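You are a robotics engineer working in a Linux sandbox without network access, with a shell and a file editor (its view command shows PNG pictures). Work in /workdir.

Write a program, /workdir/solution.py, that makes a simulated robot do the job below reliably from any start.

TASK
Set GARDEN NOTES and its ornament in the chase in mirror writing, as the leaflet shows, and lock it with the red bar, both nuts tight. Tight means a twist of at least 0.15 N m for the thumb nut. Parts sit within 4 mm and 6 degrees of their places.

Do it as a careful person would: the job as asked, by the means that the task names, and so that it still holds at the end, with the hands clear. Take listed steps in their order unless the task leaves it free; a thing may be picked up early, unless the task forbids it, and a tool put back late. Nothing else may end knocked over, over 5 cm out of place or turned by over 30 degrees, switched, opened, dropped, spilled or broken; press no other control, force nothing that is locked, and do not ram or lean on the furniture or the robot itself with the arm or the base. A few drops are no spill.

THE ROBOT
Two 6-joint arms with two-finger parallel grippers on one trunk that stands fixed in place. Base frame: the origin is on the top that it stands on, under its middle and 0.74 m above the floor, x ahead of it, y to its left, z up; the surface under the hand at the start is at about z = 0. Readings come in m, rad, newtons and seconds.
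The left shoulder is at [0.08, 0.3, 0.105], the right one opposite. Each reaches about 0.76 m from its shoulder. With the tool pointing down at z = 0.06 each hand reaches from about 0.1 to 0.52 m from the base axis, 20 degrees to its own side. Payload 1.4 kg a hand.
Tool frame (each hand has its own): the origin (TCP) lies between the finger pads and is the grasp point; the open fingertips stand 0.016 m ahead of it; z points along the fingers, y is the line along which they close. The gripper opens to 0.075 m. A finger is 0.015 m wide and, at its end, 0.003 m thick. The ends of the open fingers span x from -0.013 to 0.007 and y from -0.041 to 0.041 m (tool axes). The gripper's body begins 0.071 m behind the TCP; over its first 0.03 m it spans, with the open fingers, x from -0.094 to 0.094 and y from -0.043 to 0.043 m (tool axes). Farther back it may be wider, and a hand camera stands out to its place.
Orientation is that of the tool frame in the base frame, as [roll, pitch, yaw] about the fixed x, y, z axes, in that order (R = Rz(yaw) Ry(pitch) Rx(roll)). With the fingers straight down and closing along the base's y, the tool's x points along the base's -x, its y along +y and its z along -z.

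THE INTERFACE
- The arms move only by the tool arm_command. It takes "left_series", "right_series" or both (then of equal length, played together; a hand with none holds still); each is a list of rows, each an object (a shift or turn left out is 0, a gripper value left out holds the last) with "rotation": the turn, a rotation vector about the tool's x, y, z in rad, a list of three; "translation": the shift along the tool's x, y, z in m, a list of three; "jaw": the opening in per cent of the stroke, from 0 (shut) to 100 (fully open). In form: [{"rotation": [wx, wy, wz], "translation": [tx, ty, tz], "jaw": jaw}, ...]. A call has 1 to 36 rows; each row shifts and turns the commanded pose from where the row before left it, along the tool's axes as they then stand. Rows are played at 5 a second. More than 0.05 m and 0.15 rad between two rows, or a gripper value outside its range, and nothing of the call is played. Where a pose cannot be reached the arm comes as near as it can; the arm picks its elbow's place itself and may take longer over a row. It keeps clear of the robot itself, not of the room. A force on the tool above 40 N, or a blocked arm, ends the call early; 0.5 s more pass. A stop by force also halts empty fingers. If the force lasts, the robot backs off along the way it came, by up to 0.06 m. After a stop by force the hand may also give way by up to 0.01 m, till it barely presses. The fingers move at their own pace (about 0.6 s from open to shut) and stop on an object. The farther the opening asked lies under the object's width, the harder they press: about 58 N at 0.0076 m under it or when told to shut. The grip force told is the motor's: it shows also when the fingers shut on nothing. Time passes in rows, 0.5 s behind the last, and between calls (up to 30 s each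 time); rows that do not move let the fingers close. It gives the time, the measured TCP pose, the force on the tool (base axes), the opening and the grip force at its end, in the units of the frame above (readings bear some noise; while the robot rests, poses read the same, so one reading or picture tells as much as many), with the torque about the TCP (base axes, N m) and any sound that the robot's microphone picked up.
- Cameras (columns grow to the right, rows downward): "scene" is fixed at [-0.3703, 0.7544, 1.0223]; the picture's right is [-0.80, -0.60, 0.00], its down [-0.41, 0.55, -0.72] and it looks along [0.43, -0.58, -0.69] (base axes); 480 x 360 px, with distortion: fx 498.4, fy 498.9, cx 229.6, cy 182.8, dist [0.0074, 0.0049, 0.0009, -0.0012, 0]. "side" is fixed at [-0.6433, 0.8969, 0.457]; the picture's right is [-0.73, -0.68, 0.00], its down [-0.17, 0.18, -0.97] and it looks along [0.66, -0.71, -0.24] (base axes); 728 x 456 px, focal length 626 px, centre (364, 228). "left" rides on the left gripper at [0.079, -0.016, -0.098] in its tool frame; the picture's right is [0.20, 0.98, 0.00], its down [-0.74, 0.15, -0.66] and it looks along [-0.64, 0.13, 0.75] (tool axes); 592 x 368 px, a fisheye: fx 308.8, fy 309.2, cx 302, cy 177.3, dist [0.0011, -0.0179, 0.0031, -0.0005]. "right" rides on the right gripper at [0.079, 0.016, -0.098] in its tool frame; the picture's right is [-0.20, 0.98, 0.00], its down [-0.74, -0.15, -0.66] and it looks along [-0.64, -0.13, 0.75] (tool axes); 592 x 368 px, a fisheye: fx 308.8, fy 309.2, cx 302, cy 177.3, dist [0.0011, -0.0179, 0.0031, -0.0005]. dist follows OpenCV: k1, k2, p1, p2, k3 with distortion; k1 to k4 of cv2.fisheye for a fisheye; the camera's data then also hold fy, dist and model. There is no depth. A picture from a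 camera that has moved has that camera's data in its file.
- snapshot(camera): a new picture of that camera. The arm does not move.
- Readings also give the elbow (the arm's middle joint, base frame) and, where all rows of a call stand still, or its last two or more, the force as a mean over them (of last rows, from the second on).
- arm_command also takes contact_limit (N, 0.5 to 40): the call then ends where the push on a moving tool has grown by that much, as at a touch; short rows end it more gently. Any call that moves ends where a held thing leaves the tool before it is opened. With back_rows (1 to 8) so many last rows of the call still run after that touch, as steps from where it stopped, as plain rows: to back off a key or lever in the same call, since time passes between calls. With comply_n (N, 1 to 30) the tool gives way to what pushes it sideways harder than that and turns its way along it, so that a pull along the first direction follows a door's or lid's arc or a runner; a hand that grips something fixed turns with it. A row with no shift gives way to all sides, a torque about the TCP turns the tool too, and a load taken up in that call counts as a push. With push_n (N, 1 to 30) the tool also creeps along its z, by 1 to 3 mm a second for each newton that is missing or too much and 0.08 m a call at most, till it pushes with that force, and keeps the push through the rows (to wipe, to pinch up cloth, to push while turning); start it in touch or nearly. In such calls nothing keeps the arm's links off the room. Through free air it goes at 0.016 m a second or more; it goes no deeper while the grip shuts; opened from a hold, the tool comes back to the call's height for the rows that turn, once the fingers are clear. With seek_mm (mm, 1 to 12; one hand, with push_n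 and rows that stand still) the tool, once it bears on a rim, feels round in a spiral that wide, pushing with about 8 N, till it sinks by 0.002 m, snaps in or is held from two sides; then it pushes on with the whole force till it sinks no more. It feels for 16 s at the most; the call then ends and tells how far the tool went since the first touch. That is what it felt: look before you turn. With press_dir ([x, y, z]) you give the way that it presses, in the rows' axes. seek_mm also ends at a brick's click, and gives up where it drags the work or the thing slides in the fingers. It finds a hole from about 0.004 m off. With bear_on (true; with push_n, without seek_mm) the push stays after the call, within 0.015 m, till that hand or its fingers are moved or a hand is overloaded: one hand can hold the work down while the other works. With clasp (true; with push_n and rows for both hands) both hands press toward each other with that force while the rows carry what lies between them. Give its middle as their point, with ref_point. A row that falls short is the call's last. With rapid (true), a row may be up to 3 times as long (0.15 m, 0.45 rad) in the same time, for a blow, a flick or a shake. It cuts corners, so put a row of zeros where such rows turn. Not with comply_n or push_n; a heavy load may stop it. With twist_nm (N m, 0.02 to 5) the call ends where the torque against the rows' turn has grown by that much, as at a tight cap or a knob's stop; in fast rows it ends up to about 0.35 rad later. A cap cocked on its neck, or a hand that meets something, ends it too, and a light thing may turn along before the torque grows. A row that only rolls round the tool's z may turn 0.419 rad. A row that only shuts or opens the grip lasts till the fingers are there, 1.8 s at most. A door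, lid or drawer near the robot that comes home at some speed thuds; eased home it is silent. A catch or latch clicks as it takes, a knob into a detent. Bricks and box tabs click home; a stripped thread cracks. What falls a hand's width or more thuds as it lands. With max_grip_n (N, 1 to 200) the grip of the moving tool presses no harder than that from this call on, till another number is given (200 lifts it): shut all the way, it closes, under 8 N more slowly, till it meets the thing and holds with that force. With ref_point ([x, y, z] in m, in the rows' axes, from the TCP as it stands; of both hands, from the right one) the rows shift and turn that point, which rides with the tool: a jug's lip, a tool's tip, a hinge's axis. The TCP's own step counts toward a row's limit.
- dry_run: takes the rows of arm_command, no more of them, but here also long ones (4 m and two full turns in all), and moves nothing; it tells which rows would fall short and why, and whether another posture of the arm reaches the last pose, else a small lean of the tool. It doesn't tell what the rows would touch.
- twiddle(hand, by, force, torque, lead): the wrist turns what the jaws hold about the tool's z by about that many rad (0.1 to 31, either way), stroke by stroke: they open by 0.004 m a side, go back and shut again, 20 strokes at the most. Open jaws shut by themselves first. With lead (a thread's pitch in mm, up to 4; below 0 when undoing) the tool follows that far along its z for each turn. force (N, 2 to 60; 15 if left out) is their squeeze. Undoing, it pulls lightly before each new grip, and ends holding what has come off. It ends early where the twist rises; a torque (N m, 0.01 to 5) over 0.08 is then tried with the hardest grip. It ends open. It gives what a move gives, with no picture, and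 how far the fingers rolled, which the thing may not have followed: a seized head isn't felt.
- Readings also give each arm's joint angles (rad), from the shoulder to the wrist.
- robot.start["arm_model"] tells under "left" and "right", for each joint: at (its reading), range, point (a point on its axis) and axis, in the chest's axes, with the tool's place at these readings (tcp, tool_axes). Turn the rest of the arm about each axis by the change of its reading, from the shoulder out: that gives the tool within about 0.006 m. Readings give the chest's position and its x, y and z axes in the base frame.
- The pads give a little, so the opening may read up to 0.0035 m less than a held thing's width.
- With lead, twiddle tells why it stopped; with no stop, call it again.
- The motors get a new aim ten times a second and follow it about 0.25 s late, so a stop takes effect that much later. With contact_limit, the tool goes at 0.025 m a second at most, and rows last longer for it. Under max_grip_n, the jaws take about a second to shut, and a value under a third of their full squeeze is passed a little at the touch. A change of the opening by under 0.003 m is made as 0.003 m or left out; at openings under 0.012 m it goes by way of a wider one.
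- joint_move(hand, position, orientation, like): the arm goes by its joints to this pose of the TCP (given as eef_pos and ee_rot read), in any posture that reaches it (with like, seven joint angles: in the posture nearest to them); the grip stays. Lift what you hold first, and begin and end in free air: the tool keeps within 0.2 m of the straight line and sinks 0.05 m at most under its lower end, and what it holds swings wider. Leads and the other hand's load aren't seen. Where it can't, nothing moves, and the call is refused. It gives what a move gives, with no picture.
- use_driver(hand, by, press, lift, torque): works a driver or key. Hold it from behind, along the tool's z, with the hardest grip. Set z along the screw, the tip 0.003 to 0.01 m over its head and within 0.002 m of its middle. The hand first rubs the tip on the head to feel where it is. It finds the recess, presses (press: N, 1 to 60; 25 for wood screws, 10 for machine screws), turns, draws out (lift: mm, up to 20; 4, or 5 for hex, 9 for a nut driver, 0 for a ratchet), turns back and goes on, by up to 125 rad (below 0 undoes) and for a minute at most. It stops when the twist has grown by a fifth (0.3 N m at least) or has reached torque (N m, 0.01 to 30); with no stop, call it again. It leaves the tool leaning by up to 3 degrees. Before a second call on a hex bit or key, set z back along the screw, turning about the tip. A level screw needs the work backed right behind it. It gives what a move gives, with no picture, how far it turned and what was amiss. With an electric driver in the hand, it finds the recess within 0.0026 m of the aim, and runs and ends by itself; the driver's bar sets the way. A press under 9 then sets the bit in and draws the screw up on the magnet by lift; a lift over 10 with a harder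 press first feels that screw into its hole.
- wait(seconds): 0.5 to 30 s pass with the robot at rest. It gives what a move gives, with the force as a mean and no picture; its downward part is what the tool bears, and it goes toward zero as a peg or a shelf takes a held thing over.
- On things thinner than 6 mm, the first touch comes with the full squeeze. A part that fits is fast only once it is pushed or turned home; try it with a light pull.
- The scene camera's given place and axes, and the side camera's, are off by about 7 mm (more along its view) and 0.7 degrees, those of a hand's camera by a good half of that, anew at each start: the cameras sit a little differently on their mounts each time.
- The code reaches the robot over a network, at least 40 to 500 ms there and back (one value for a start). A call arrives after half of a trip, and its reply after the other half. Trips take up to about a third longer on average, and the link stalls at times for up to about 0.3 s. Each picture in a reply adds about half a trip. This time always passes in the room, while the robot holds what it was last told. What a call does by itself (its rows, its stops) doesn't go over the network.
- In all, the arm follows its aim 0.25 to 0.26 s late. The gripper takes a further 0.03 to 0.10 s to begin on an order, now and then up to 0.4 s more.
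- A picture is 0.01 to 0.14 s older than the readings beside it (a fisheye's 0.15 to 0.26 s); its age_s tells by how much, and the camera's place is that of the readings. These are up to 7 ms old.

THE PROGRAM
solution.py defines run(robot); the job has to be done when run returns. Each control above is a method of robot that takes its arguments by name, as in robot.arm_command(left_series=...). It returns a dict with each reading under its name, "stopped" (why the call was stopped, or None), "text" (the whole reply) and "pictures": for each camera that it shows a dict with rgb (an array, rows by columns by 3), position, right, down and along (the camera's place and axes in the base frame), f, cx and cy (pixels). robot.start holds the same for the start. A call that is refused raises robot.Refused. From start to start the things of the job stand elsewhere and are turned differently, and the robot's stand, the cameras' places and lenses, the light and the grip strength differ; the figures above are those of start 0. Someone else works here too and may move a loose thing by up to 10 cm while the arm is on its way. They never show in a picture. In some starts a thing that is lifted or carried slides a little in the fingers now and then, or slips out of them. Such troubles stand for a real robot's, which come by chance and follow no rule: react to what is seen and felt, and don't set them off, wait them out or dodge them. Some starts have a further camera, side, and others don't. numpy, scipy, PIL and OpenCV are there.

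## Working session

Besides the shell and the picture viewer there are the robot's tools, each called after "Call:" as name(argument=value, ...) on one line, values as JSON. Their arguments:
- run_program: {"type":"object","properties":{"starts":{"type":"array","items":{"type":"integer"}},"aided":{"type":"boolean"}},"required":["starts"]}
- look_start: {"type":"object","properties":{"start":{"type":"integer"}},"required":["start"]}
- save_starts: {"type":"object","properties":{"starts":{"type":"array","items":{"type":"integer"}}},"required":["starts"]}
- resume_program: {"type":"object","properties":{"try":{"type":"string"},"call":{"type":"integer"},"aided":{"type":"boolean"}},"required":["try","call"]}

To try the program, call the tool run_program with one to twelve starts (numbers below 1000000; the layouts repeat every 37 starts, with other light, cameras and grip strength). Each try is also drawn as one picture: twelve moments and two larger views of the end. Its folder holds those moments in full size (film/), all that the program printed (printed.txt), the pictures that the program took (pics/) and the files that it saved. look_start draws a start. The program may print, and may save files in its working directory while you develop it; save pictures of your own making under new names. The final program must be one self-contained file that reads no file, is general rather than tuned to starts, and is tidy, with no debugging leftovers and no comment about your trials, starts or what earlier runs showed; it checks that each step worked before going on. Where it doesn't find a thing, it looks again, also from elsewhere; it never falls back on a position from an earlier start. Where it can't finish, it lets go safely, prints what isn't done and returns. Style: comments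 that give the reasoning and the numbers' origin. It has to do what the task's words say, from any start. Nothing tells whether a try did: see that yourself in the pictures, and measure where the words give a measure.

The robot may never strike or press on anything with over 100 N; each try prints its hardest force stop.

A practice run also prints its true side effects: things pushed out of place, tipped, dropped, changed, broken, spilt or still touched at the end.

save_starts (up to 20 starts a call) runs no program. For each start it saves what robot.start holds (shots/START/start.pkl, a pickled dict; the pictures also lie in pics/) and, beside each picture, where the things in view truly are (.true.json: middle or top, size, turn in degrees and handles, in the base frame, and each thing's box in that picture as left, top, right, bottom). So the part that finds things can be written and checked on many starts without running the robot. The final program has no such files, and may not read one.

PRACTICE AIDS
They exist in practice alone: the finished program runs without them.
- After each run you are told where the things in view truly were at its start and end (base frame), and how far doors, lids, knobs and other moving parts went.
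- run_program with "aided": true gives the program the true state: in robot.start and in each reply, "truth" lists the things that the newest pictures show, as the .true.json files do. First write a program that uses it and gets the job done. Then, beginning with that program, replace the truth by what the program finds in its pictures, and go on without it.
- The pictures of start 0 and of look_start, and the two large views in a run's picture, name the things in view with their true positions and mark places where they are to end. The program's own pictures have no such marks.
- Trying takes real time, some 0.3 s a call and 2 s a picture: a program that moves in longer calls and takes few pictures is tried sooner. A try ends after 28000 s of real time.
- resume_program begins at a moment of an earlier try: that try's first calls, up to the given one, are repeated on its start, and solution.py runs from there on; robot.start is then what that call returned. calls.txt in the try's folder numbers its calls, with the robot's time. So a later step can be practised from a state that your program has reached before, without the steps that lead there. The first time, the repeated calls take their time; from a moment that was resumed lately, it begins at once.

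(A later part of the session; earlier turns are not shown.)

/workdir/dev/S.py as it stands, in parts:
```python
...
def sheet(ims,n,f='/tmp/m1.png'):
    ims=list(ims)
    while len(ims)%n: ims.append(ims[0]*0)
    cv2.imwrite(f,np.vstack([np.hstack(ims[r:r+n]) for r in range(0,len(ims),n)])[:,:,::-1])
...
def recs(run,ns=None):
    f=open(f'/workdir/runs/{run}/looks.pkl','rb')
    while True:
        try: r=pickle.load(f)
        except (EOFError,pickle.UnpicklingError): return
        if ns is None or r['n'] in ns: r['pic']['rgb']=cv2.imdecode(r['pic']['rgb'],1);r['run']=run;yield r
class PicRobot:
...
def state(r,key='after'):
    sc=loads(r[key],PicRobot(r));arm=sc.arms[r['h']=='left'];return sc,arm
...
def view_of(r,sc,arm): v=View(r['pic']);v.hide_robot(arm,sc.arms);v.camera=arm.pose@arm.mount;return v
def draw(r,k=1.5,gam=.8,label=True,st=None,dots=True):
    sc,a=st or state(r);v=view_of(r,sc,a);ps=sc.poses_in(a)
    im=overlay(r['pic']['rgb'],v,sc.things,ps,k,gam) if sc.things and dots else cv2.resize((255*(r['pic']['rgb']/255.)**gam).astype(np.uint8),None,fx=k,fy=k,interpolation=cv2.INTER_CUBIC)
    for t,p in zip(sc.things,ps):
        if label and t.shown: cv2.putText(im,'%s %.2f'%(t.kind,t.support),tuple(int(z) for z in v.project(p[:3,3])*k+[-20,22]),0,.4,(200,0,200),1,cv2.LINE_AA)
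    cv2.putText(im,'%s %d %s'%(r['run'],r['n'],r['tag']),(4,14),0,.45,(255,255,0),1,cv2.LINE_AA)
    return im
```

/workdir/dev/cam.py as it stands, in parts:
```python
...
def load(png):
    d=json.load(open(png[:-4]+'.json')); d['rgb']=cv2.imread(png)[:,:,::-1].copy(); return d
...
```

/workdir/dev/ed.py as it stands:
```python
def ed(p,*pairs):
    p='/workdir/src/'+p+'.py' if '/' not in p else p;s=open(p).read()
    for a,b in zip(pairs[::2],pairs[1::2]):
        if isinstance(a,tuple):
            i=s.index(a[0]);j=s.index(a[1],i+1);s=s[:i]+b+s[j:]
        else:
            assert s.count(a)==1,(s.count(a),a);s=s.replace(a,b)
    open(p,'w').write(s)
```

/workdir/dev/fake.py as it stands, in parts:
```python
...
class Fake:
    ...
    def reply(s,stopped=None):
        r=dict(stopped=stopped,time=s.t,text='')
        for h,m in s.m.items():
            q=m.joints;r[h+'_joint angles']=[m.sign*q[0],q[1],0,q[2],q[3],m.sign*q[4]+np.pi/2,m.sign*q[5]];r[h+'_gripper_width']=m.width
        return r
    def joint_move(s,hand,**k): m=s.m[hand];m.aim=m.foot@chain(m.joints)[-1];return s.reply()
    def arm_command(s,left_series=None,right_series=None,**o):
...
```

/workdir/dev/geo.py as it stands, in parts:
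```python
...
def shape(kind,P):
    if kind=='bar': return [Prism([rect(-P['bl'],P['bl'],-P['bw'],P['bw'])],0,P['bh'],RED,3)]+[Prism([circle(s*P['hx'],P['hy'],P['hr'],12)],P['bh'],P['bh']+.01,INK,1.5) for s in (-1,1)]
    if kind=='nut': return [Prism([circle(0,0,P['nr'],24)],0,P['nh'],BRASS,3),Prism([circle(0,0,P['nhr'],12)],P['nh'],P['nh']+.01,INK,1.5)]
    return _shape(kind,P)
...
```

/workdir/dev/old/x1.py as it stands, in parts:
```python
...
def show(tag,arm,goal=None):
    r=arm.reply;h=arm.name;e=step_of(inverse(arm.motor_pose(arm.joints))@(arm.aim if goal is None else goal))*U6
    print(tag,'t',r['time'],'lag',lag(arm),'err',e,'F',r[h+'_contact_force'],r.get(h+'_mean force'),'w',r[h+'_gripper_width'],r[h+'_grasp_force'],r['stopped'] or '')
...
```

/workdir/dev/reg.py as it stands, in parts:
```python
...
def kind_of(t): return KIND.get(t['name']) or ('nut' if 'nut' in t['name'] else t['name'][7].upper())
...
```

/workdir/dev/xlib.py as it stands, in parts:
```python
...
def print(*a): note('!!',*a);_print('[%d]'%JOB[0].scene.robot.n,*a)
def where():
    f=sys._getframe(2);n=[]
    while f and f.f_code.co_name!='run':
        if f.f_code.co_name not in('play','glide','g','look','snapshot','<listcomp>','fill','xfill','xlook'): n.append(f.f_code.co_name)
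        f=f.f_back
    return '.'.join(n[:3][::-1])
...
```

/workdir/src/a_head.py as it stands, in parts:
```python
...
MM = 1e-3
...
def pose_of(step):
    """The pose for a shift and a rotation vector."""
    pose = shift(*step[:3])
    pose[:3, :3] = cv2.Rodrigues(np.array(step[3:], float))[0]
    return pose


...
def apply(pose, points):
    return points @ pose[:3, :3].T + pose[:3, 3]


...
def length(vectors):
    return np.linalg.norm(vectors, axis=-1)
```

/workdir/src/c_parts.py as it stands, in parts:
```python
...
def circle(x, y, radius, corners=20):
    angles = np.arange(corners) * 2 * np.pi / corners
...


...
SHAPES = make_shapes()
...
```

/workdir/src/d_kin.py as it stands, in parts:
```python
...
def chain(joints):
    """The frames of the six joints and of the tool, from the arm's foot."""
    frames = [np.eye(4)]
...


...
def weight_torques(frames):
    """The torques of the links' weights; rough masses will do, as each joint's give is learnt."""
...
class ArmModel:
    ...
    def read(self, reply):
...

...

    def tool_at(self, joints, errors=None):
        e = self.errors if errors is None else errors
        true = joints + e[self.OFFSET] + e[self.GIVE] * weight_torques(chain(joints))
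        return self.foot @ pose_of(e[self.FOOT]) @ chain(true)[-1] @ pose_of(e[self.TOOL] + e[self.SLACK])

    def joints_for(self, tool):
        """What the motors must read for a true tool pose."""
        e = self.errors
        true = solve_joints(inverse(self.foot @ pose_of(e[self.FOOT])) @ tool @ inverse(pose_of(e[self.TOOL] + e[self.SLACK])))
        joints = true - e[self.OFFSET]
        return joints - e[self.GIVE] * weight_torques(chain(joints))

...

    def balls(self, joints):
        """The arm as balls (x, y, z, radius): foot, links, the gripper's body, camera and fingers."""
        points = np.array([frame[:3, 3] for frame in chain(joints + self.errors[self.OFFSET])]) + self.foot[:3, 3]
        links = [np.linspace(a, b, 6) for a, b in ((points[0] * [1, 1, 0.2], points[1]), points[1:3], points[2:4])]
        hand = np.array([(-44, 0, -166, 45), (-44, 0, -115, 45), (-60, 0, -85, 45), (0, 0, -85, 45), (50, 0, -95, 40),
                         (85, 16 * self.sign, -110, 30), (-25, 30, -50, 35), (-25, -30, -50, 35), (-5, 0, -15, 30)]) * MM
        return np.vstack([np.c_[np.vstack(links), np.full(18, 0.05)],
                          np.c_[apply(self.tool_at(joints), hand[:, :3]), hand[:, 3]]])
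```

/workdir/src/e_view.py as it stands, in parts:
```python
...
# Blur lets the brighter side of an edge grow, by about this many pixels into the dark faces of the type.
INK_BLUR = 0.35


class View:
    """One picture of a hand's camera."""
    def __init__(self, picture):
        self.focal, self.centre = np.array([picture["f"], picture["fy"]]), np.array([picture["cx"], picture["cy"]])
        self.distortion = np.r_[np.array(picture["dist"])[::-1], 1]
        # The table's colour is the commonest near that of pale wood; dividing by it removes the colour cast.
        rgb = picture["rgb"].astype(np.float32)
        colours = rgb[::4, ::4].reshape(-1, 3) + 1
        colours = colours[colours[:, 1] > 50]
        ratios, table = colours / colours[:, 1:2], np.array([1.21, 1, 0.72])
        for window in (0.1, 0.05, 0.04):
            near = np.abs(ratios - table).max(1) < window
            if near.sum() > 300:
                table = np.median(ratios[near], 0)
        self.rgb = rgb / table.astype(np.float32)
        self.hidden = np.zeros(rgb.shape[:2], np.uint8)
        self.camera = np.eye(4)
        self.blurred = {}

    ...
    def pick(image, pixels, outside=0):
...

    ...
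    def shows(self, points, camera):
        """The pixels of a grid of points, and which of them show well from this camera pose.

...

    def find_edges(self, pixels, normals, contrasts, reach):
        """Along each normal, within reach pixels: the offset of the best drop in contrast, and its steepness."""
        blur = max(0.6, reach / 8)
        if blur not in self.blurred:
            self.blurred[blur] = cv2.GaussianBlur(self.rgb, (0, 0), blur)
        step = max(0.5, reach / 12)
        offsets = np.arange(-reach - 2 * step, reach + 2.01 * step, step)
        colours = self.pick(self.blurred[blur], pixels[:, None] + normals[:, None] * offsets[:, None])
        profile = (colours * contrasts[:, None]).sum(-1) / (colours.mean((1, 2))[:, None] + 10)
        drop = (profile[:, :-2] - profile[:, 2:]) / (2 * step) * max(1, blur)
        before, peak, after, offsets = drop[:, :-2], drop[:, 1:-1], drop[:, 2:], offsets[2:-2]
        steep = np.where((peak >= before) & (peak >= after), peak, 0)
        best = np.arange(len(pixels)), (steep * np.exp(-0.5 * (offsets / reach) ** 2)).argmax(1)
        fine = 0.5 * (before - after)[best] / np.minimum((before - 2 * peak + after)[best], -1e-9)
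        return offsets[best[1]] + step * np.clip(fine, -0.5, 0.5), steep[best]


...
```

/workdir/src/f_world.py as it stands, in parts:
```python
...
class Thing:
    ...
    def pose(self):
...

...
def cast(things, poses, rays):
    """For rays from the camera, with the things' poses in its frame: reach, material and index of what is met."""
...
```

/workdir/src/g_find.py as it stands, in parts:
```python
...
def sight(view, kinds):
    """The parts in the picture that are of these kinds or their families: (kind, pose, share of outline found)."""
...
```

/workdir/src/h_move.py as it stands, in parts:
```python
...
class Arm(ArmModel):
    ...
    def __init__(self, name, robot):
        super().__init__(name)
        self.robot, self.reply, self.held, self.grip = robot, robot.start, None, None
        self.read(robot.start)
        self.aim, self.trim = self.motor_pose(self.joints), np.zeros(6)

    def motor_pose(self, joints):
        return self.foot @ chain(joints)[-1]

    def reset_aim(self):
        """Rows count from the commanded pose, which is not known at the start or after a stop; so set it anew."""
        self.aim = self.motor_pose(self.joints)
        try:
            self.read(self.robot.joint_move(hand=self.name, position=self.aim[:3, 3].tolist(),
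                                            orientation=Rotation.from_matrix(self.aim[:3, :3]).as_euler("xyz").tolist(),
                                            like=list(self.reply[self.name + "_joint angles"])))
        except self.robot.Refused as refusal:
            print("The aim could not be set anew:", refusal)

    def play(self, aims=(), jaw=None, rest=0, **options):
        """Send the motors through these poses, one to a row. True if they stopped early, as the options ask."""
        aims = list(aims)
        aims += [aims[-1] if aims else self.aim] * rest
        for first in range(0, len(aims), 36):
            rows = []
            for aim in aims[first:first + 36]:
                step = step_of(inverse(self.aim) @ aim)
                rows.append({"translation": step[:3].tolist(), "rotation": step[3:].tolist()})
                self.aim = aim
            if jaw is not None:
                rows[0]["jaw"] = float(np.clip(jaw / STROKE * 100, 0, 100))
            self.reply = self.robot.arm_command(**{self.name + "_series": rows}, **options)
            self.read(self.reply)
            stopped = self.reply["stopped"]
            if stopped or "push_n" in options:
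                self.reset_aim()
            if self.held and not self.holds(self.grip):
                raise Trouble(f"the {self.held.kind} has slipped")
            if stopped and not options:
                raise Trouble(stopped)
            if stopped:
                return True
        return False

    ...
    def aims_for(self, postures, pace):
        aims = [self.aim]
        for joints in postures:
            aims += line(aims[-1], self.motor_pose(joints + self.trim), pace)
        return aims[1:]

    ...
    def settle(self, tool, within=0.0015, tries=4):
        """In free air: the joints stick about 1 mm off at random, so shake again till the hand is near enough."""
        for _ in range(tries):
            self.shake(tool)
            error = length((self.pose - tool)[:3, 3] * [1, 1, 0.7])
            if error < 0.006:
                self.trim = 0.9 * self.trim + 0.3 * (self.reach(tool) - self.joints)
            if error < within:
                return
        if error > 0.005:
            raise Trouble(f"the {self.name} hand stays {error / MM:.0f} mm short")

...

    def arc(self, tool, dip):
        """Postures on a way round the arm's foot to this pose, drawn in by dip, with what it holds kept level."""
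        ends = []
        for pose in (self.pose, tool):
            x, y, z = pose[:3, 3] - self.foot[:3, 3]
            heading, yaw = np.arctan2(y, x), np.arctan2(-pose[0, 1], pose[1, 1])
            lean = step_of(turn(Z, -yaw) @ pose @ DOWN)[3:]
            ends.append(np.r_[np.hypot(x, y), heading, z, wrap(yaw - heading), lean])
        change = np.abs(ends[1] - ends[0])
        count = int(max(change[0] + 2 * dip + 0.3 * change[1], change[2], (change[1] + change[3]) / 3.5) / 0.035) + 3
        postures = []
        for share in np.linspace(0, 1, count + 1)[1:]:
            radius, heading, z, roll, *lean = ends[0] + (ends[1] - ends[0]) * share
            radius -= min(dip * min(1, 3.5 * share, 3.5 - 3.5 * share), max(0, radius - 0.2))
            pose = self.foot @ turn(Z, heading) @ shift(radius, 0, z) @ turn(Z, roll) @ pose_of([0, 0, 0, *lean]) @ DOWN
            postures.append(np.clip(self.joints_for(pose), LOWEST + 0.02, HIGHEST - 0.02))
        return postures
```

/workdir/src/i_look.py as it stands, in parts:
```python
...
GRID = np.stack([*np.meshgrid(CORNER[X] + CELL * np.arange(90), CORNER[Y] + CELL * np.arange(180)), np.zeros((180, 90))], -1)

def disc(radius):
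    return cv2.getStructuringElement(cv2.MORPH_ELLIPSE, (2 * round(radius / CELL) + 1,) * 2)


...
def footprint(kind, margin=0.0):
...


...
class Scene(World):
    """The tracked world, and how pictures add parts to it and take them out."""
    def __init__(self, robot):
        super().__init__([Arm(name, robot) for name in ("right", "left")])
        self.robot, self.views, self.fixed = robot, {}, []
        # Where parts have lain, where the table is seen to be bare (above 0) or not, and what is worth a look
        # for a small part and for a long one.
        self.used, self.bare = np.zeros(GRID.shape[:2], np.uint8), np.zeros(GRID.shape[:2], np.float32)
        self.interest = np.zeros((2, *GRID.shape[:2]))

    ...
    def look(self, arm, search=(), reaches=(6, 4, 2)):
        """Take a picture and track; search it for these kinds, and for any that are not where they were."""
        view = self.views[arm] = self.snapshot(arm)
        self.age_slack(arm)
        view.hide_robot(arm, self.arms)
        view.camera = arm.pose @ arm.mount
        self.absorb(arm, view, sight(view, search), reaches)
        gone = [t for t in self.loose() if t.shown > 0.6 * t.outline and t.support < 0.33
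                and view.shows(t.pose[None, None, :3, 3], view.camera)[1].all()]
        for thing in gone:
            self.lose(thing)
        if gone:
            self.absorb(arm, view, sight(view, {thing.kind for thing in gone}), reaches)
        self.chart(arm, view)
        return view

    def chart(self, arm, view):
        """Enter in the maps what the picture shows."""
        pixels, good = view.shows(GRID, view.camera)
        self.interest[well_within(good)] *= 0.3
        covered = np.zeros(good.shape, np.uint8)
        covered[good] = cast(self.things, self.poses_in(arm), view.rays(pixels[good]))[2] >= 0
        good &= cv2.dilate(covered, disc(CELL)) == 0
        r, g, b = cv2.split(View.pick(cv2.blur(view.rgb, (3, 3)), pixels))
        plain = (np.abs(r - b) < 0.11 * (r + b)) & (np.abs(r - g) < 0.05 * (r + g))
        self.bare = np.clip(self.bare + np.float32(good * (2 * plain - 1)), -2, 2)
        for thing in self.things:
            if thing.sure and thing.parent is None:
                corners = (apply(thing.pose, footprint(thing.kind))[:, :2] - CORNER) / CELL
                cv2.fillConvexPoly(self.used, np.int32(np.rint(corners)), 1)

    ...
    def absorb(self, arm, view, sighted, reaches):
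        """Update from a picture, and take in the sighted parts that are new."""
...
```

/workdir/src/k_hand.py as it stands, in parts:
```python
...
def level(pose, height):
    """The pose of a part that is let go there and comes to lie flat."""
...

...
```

View /tmp/m1.png

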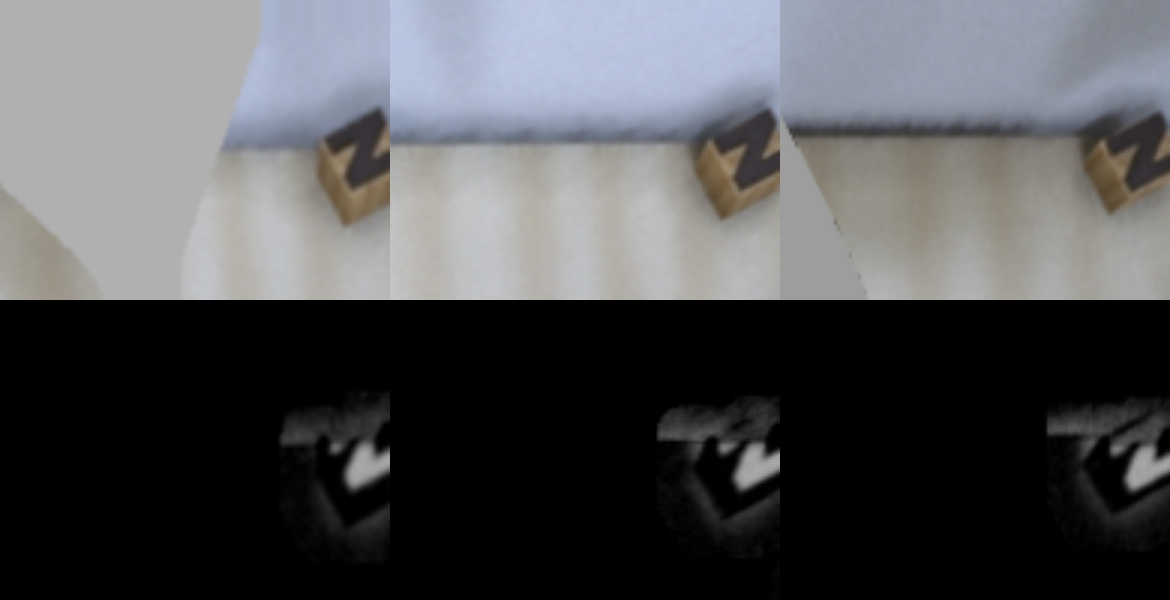

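```bash
cd /workdir; cp -r src keep/src021; cat > /tmp/e1.py <<'E'
exec(open('/workdir/dev/ed.py').read())
ed('d_kin',
('    def tool_at(self, joints, errors=None):','    def joints_for'),
'''    def frames_at(self, joints, errors):
        true = joints + errors[self.OFFSET] + errors[self.GIVE] * weight_torques(chain(joints))
        return self.foot @ pose_of(errors[self.FOOT]) @ np.array(chain(true))

    def tool_at(self, joints, errors=None):
        e = self.errors if errors is None else errors
        return self.frames_at(joints, e)[-1] @ pose_of(e[self.TOOL] + e[self.SLACK])

''',
('    def balls(self, joints):','\n\n'+'# -----') if False else '''        """The arm as balls (x, y, z, radius): foot, links, the gripper's body, camera and fingers."""
        points = np.array([frame[:3, 3] for frame in chain(joints + self.errors[self.OFFSET])]) + self.foot[:3, 3]
        links = [np.linspace(a, b, 6) for a, b in ((points[0] * [1, 1, 0.2], points[1]), points[1:3], points[2:4])]
        hand = np.array([(-44, 0, -166, 45), (-44, 0, -115, 45), (-60, 0, -85, 45), (0, 0, -85, 45), (50, 0, -95, 40),
                         (85, 16 * self.sign, -110, 30), (-25, 30, -50, 35), (-25, -30, -50, 35), (-5, 0, -15, 30)]) * MM
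        return np.vstack([np.c_[np.vstack(links), np.full(18, 0.05)],
                          np.c_[apply(self.tool_at(joints), hand[:, :3]), hand[:, 3]]])
''',
'''        """The arm as balls (x, y, z, radius): 6 each for foot, upper arm and forearm, 2 for the wrist, then the hand."""
        frames = self.frames_at(joints, self.errors)
        foot, shoulder, elbow, crook, wrist = frames[:5, :3, 3]
        links = np.linspace([foot * [1, 1, 0.2], shoulder, elbow], [shoulder, elbow, crook], 6, axis=1).reshape(-1, 3)
        hand = np.array([(-44, 0, -115, 45), (-60, 0, -85, 45), (0, 0, -85, 45), (50, 0, -95, 40),
                         (85, 16 * self.sign, -110, 30), (-25, 30, -50, 35), (-25, -30, -50, 35), (-5, 0, -15, 30)]) * MM
        return np.c_[np.vstack([links, wrist, wrist - 0.06 * frames[4, :3, X], apply(frames[-1], hand[:, :3])]),
                     np.r_[[0.05] * 12, np.linspace(0.062, 0.038, 6), 0.036, 0.039, hand[:, 3]]]
''')
ed('e_view',
('        # The table\'s colour is the commonest','        self.hidden = np.zeros'),
'''        self.rgb = (picture["rgb"] / PALE_WOOD).astype(np.float32)
''',
'np.zeros(rgb.shape[:2], np.uint8)','np.zeros(self.rgb.shape[:2], np.uint8)',
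'INK_BLUR = 0.35\n','''INK_BLUR = 0.35
# The table's colour under plain light. Pictures are divided by it, and then by each camera's own cast.
PALE_WOOD = np.array([1.21, 1, 0.72])
''',
'    def find_edges(self','''    def cast_over(self, points):
        """The commonest hue of these points on the table, if enough of them show."""
        pixels, good = self.shows(points, self.camera)
        colours = self.pick(cv2.blur(self.rgb, (3, 3)), pixels)[good] + 1
        hues, hue = colours / colours[:, 1:2], np.ones(3)
        for window in (0.14, 0.07, 0.04):
            near = np.abs(hues - hue).max(1) < window
            if near.sum() < 150:
                return []
            hue = np.median(hues[near], 0)
        return [hue]

    def paint_over(self, y):
        """Give the wall beyond this y the table's hue, so that parts stand out from both alike."""
        eye, rows, columns = self.camera[:3, 3], *np.indices(self.hidden.shape)[:, 2::4, 2::4]
        rays = self.rays(np.stack([columns, rows], -1)) @ self.camera[:3, :3].T
        beyond = np.uint8(rays[..., Y] * eye[Z] < np.minimum(0, rays[..., Z]) * (eye[Y] - y))
        r, g, b = cv2.split(self.rgb)
        grey = (cv2.resize(beyond, self.hidden.shape[::-1]) > 0) & (b > r)
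        self.rgb[grey] = g[grey, None]

    def find_edges(self''')
ed('h_move',
'''        self.aim, self.trim = self.motor_pose(self.joints), np.zeros(6)
''','''        self.aim, self.trim = self.motor_pose(self.joints), np.zeros(6)
        self.other, self.idled, self.casts = None, True, []
''',
('    def reset_aim(self):','    def play('),
'''    def take_in(self, reply):
        """While one hand is commanded, the other's commanded pose sinks to its measured one."""
        self.reply, self.other.idled = reply, True
        self.read(reply)
        self.other.read(reply)

    def reset_aim(self):
        """Rows count from the commanded pose, which is not known after a stop or after idling; so set it anew."""
        self.aim, self.idled = self.motor_pose(self.joints), False
        try:
            self.take_in(self.robot.joint_move(
                hand=self.name, position=self.aim[:3, 3].tolist(), like=list(self.reply[self.name + "_joint angles"]),
                orientation=Rotation.from_matrix(self.aim[:3, :3]).as_euler("xyz").tolist()))
        except self.robot.Refused as refusal:
            print("The aim could not be set anew:", refusal)

''',
'''            self.reply = self.robot.arm_command(**{self.name + "_series": rows}, **options)
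            self.read(self.reply)
''','''            self.take_in(self.robot.arm_command(**{self.name + "_series": rows}, **options))
''',
'''        aims = [self.aim]
        for joints''','''        if self.idled:
            self.reset_aim()
        aims = [self.aim]
        for joints''',
'''            if error < within:
                return
        if error > 0.005:''','''            else:
                self.reset_aim()
            if error < within:
                return
        if error > 0.005:''',
('    def arc(self, tool, dip):','        ends = []'),
'''    def arc(self, tool, dip, bow, begin, end):
        """Postures on a way round the arm's foot to this pose, with what the hand holds kept level.

        The way is drawn in by dip and bowed to the left by bow. The hand turns between the shares begin and end."""
''',
('        count = int(max(change[0]','            pose = self.foot @'),
'''        way = change[0] + 2 * abs(dip) + 0.3 * change[1] + 2 * bow
        count = int(max(way, change[2], (change[1] + length(change[3:]) / (end - begin)) / 3.5) / 0.035) + 3
        postures = []
        for share in np.linspace(0, 1, count + 1)[1:]:
            radius, heading, z = (ends[0] + (ends[1] - ends[0]) * share)[:3]
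            roll, *lean = (ends[0] + (ends[1] - ends[0]) * np.interp(share, (begin, end), (0, 1)))[3:]
            bulge = min(1, 3.5 * share, 3.5 - 3.5 * share)
            radius -= min(dip * bulge, max(0, radius - 0.2))
            heading += bow * bulge / radius
''')
ed('i_look',
'''

def disc(radius):''','''
# The table before the arms, and the strip in which the wall on the right is sought, with a cell for each 3 mm across.
AHEAD = GRID[50:130, 15:60]
STRIP = np.stack(np.broadcast_arrays(np.arange(0.05, 0.5, 0.01)[:, None], np.arange(-0.37, -0.95, -0.003), 0), -1)


def disc(radius):''',
'''        self.robot, self.views, self.fixed = robot, {}, []
''','''        self.arms[0].other, self.arms[1].other = self.arms[::-1]
        self.robot, self.views, self.fixed, self.wall_rays = robot, {}, [], []
''',
'''        self.absorb(arm, view, sight(view, search), reaches)
        gone''','''        if view.camera[Z, 3] > 0.22 or not arm.casts:
            arm.casts += view.cast_over(AHEAD)
        view.rgb /= np.median(arm.casts or [np.ones(3)], 0).astype(np.float32)
        self.seek_wall(arm, view)
        view.paint_over(self.wall() + 0.015)
        self.absorb(arm, view, sight(view, search), reaches)
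        gone''',
'''    def chart(self''','''    def seek_wall(self, arm, view):
        """The wall is bluer than the table by about 0.15. Keep the rays to its foot, where the hue steps up for good."""
        pixels, good = view.shows(STRIP, view.camera)
        r, _, b = cv2.split(View.pick(cv2.blur(view.rgb, (3, 3)), pixels))
        hues = np.where(good, (b - r) / (b + r + 6), np.nan)
        means = np.lib.stride_tricks.sliding_window_view(hues, 5, 1).mean(2)
        before, behind, far = means[:, :-12], means[:, 5:-7], means[:, 12:]
        steps = np.where((np.abs(before) < 0.08) & (np.minimum(behind, far) - before > 0.07), behind - before, 0)
        rows = np.flatnonzero(steps.max(1) > 0)
        if len(rows) >= 8:
            columns = steps.argmax(1)[rows] + 4
            rays = view.rays((pixels[rows, columns] + pixels[rows, columns + 1]) / 2)
            self.wall_rays = self.wall_rays[-11:] + [(arm, arm.joints, rays)]

    def wall(self):
        """The wall's y. Its rays are laid on the table anew each time, as the arms' errors get better known.

        Till it is seen, it may stand right behind the bare table, the parts or the arm at its start."""
        parts = min([apply(thing.pose, footprint(thing.kind))[:, Y].min() for thing in self.things if thing.sure] + [-0.41])
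        feet = []
        for arm, joints, rays in self.wall_rays:
            camera = arm.tool_at(joints) @ arm.mount
            rays = rays @ camera[:3, :3].T
            feet += [y for y in camera[Y, 3] - camera[Z, 3] * rays[:, Y] / rays[:, Z] if y < parts + 0.015]
        if len(feet) >= 15:
            return np.median(feet)
        return min([parts - 0.01, *GRID[(self.bare > 0).sum(1) > 12, 0, Y] + 0.04])

    def chart(self''')
E
python3 /tmp/e1.py && cat > dev/t_wall.py <<'E'
# replay the surveys of earlier runs with the present code: wall estimate, parts found
exec(open('/workdir/dev/S.py').read())
W=pickle.load(open('/workdir/keep/walls.pkl','rb'))
def resurvey(run,verbose=True,limit=26):
    rs=[r for r in recs(run) if r['tag'].endswith('survey')][:limit];k=int(run.split('start')[1])%37
    class R: start=pickle.load(open(f'/workdir/shots/{k}/start.pkl','rb'))
    sc=Scene(R());out=[]
    for r in rs:
        if 'find' in r['tag']: break
        old,oa=state(r,'before');sc.robot=PicRobot(r)
        for a,b in zip(sc.arms,old.arms): a.joints,a.width,a.mount=b.joints,b.width,b.mount
        a=sc.arms[r['h']=='left'];n=len(sc.wall_rays) and sc.wall_rays[-1]
        sc.look(a,SHAPES,reaches=(10,6,4,2));out.append('%s%.0f%s'%(a.name[0],-sc.wall()*1e3,'*%d'%len(sc.wall_rays[-1][2]) if sc.wall_rays and sc.wall_rays[-1] is not n else ''))
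    print(run,'true %.0f'%(-W[k][0]*1e3),' '.join(out),'|',sum(t.sure for t in sc.things),[t.kind for t in sc.things if not t.sure],[np.round(np.median(a.casts,0)*100) for a in sc.arms]);return sc
if __name__=='__main__':
    for run in sys.argv[1:]: resurvey(run)
E
python3 dev/t_wall.py 021_start37 021_start49 021_start67 021_start78 020_start0 020_start30 020_start5
```

```text
021_start37 true 444 l420 l420 l420 l420 r420 r420 r430*14 r441*29 l441 l441 r441*25 r440*23 | 19 [] [array([ 94., 100., 106.], dtype=float32), array([ 90., 100., 109.], dtype=float32)]
021_start49 true 440 r436*28 r441 r442 r441*22 r439 l439 l438 l439 l438 r438*12 r439 l439 l439 r438 r439*41 r440 r439 l439 r438*25 l438 l438 | 19 [] [array([ 98., 100.,  99.], dtype=float32), array([ 98., 100., 100.], dtype=float32)]
021_start67 true 544 l420 l420 l420 l420 l420 r420 r420 r420 r450 r460 r538*15 r541*29 r543*19 r542*13 r543 l543 l543 l543 | 18 ['E', 'A'] [array([104., 100.,  99.], dtype=float32), array([105., 100.,  99.], dtype=float32)]
021_start78 true 446 r427*25 r439*15 r441 r439 r442 l442 l443 l443 l443 r441*25 l441 r443*45 r444*11 r442*12 l442 r442*18 l442 r442 r442 | 20 [] [array([102., 100.,  97.], dtype=float32), array([ 97., 100., 104.], dtype=float32)]
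020_start0 true 444 r420 r420 r420 r432*17 l432 l432 r438 r438 r437 l437 l437 r438*13 l438 l438 l438 r438*9 r438 | 19 [] [array([103., 100., 101.], dtype=float32), array([ 98., 100., 105.], dtype=float32)]
020_start30 true 544 l420 l420 r420 l420 r477 r500 r517 l517 r517 l517 r530 r530 l530 r530 r530 r530 l530 l530 l530 r549*23 r548 l548 l548 | 19 [] [array([101., 100., 102.], dtype=float32), array([102., 100., 112.], dtype=float32)]
020_start5 true 442 r420 r420 r420 r420 l420 l420 r440*12 l440 l440 r446*10 l446 r446 r448 l448 l447 l447 r446*10 l446 l446 l446 l446 r447 l447 l447 l447 | 18 [] [array([ 99., 100., 100.], dtype=float32), array([102., 100.,  99.], dtype=float32)]
```

```bash
cd /workdir; cat > /tmp/t2.py <<'E'
__name__='x'
exec(open('/workdir/dev/t_wall.py').read())
import json
for run in('021_start78','021_start67','020_start5'):
    sc=resurvey(run);k=int(run.split('start')[1])%37
    T=[(kind_of(t),np.array(t['centre'][:2])) for t in json.load(open(f'/workdir/shots/{k}/pics/000_scene.true.json'))['things']]
    print([(t.kind,(t.pose[:2,3]*1e3).round(),len(t.seen_from)) for t in sc.things if not t.sure or not any(kk==t.kind and length(p-t.pose[:2,3])<.015 for kk,p in T)])
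    print('missed',[(kk,p) for kk,p in T if not any(kk==t.kind and length(p-t.pose[:2,3])<.015 for t in sc.things)])
E
python3 /tmp/t2.py | grep -v "^02"; grep -n "check\|!!" runs/021_start78/log.txt | head -8; grep -B3 -m1 "!! stick: the stick is not seen" runs/021_start78/log.txt | cut -c1-200
```

```text
[('nut', array([ 393., -141.]), 7), ('nut', array([ 213., -153.]), 9), ('bar', array([200., -25.]), 9), ('leaf', array([371., 458.]), 2)]
missed []
[('nut', array([326.,  34.]), 7), ('bar', array([ 238., -111.]), 9), ('nut', array([ 400., -494.]), 5), ('E', array([ 675., -278.]), 1), ('A', array([465., 175.]), 1)]
missed []
[('bar', array([167., -26.]), 16), ('nut', array([ 235., -295.]), 8), ('nut', array([139., 168.]), 15)]
missed [('stick', array([0.5, 0.3]))]
65:!! stick: the stick is not where it was
343:!! stick: the stick is not seen in its place
359:!! stick: the left hand stays 7 mm short
375:!! stick: the left hand stays 7 mm short
391:!! stick: the left hand stays 8 mm short
407:!! stick: the left hand stays 8 mm short
423:!! stick: the left hand stays 8 mm short
434:!! stick: something is in the way, 20 mm too high
312 663 r set_stick.push_home  T[  3.7 -20.3  24.4] lag [0 3 0 7 5 1] F [-1 -4 -1] M0.01 w0.0 
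313 665 r set_stick.push_home.rise  T[  2.9 -20.5  69.2] lag [  0 -11  17 -10   1   1] F [2 2 0] M0.00 w0.0 
314 LOOK r set_stick.push_home 18 O:78/0.52 chase:114/0.92 stick:33/0.49  
!! stick: the stick is not seen in its place
```

```bash
cd /workdir; cat > /tmp/t2.py <<'E'
__name__='x'
exec(open('/workdir/dev/S.py').read())
ims=[draw(r,1.3) for r in recs('021_start78',[314])]
for run,pt in(('021_start78',(.371,.458)),('021_start67',(.465,.175))):
    best=[]
    for r in recs(run):
        if not r['tag'].endswith('survey'): break
        sc,a=state(r);v=view_of(r,sc,a);px,g=v.shows(np.array([[[*pt,.02]]]),v.camera)
        if g.all(): im=draw(r,1.3,dots=False);cv2.circle(im,tuple(np.int32(px[0,0]*1.3)),25,(255,0,0),1);best.append(im)
    ims+=best[:2 if '78' in run else 1]
sheet(ims,2)
E
python3 /tmp/t2.py
```

```text
(no output)
```

View /tmp/m1.png

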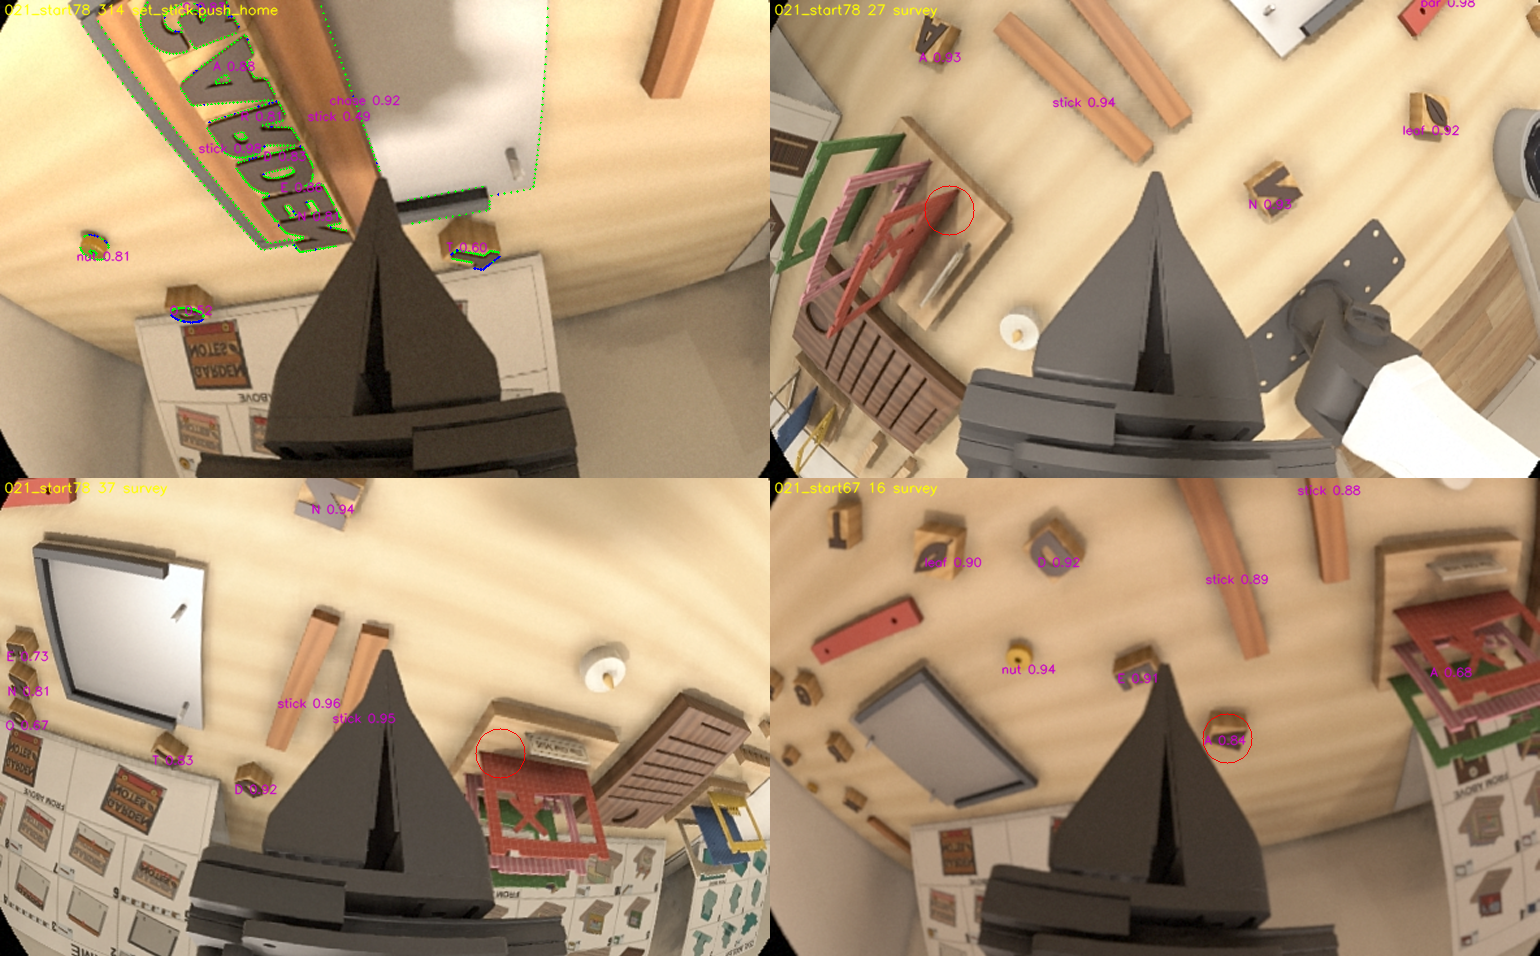

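```bash
cd /workdir; cat runs/02[01]_start*/log.txt | grep -o "chase:[0-9]*/[0-9.]*" | sed 's/chase://; s/\// /' | sort -k2 -n | head -12 | tr '\n' ';'; echo; cat runs/02[01]_start*/log.txt | grep hover.follow | grep -o "chase:[0-9]*/[0-9.]*" | sed 's/chase://; s/\// /' | sort -k1 -n | head -8 | tr '\n' ';'; echo;  cat runs/02[01]_start*/log.txt | grep hover.follow | grep -vc chase; cat runs/02[01]_start*/log.txt | grep -o "LOST.*" | sort | uniq -c; sed -n '925,1009p' runs/021_start49/log.txt | grep "twist\|LOOK" | cut -c1-150 | tail -14
```

```text
142 0.19;99 0.35;47 0.44;127 0.47;131 0.48;52 0.49;106 0.50;118 0.51;53 0.52;176 0.53;219 0.53;104 0.54;
36 0.83;42 0.90;66 0.95;73 0.91;73 0.91;73 0.96;76 0.94;77 0.89;
0
      4 LOST A
      1 LOST D
      1 LOST E
      2 LOST G
      3 LOST N
      1 LOST O
      2 LOST leaf
      1 LOST nut
      1 LOST stick
869 2037 r set_nut.screw.twist  T[ 1.1 -0.3 24.4] lag [ 8  2 -2  2 -3 31] F [0 0 1] M0.01 w21.5 
876 2060 r set_nut.screw.twist  T[ 0.8  0.  23.1] lag [ 12   6 -13   8   2  31] F [3 2 2] M0.05 w21.7 
881 LOOK r set_nut.screw 19 chase:72/0.91  
887 2092 r set_nut.screw.twist  T[ 1.7 -0.8 24.9] lag [11  5 -1  2 -1 34] F [-5 -3  0] M0.05 w21.2 
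897 2123 r set_nut.screw.twist  T[ 1.2 -0.8 21.8] lag [12 -2 -1  5 -3 39] F [2 1 1] M0.07 w21.7 
906 2153 r set_nut.screw.twist  T[ 0.9 -1.  23.3] lag [17 -3  8 -2  3 68] F [0 0 1] M-0.08 w21.2 STOP stopped in row 26 (right hand): the torque grew 
907 2154 r screw.twist.reset_aim joint_move T[ 0.9 -1.  23.3] lag [0 0 0 0 0 0] F [-1  1  0] M-0.04 w21.2 
908 2155 r set_nut.screw.twist  T[ 3.4  0.4 23.3] lag [  3  -1   4  -4 -15  32] F [ 3 -1  4] M0.26 w21.2 
913 LOOK r set_nut.screw 19 chase:73/0.95  
918 2180 r set_nut.screw.twist  T[-1.2 -1.  22.7] lag [ -78   -7   13   56  269 3303] F [2 3 4] M-0.19 w21.7 STOP stopped in row 3 (right hand): the t
919 2181 r screw.twist.reset_aim joint_move T[-1.6 -1.2 22.7] lag [ 0  0  0 -4 -2 23] F [0 0 0] M0.15 w21.6 
920 2186 r set_nut.screw.twist  T[ 1.4 -0.8 23.2] lag [-32  20 -31 -39 113 910] F [-2 -1 -1] M-0.04 w21.3 STOP stopped in row 15 (right hand): the tor
921 2186 r screw.twist.reset_aim joint_move T[ 1.4 -0.8 23.2] lag [0 0 0 0 0 0] F [ 0 -1  0] M0.09 w21.3 
924 LOOK r set_nut.screw 19 chase:114/0.84  
```

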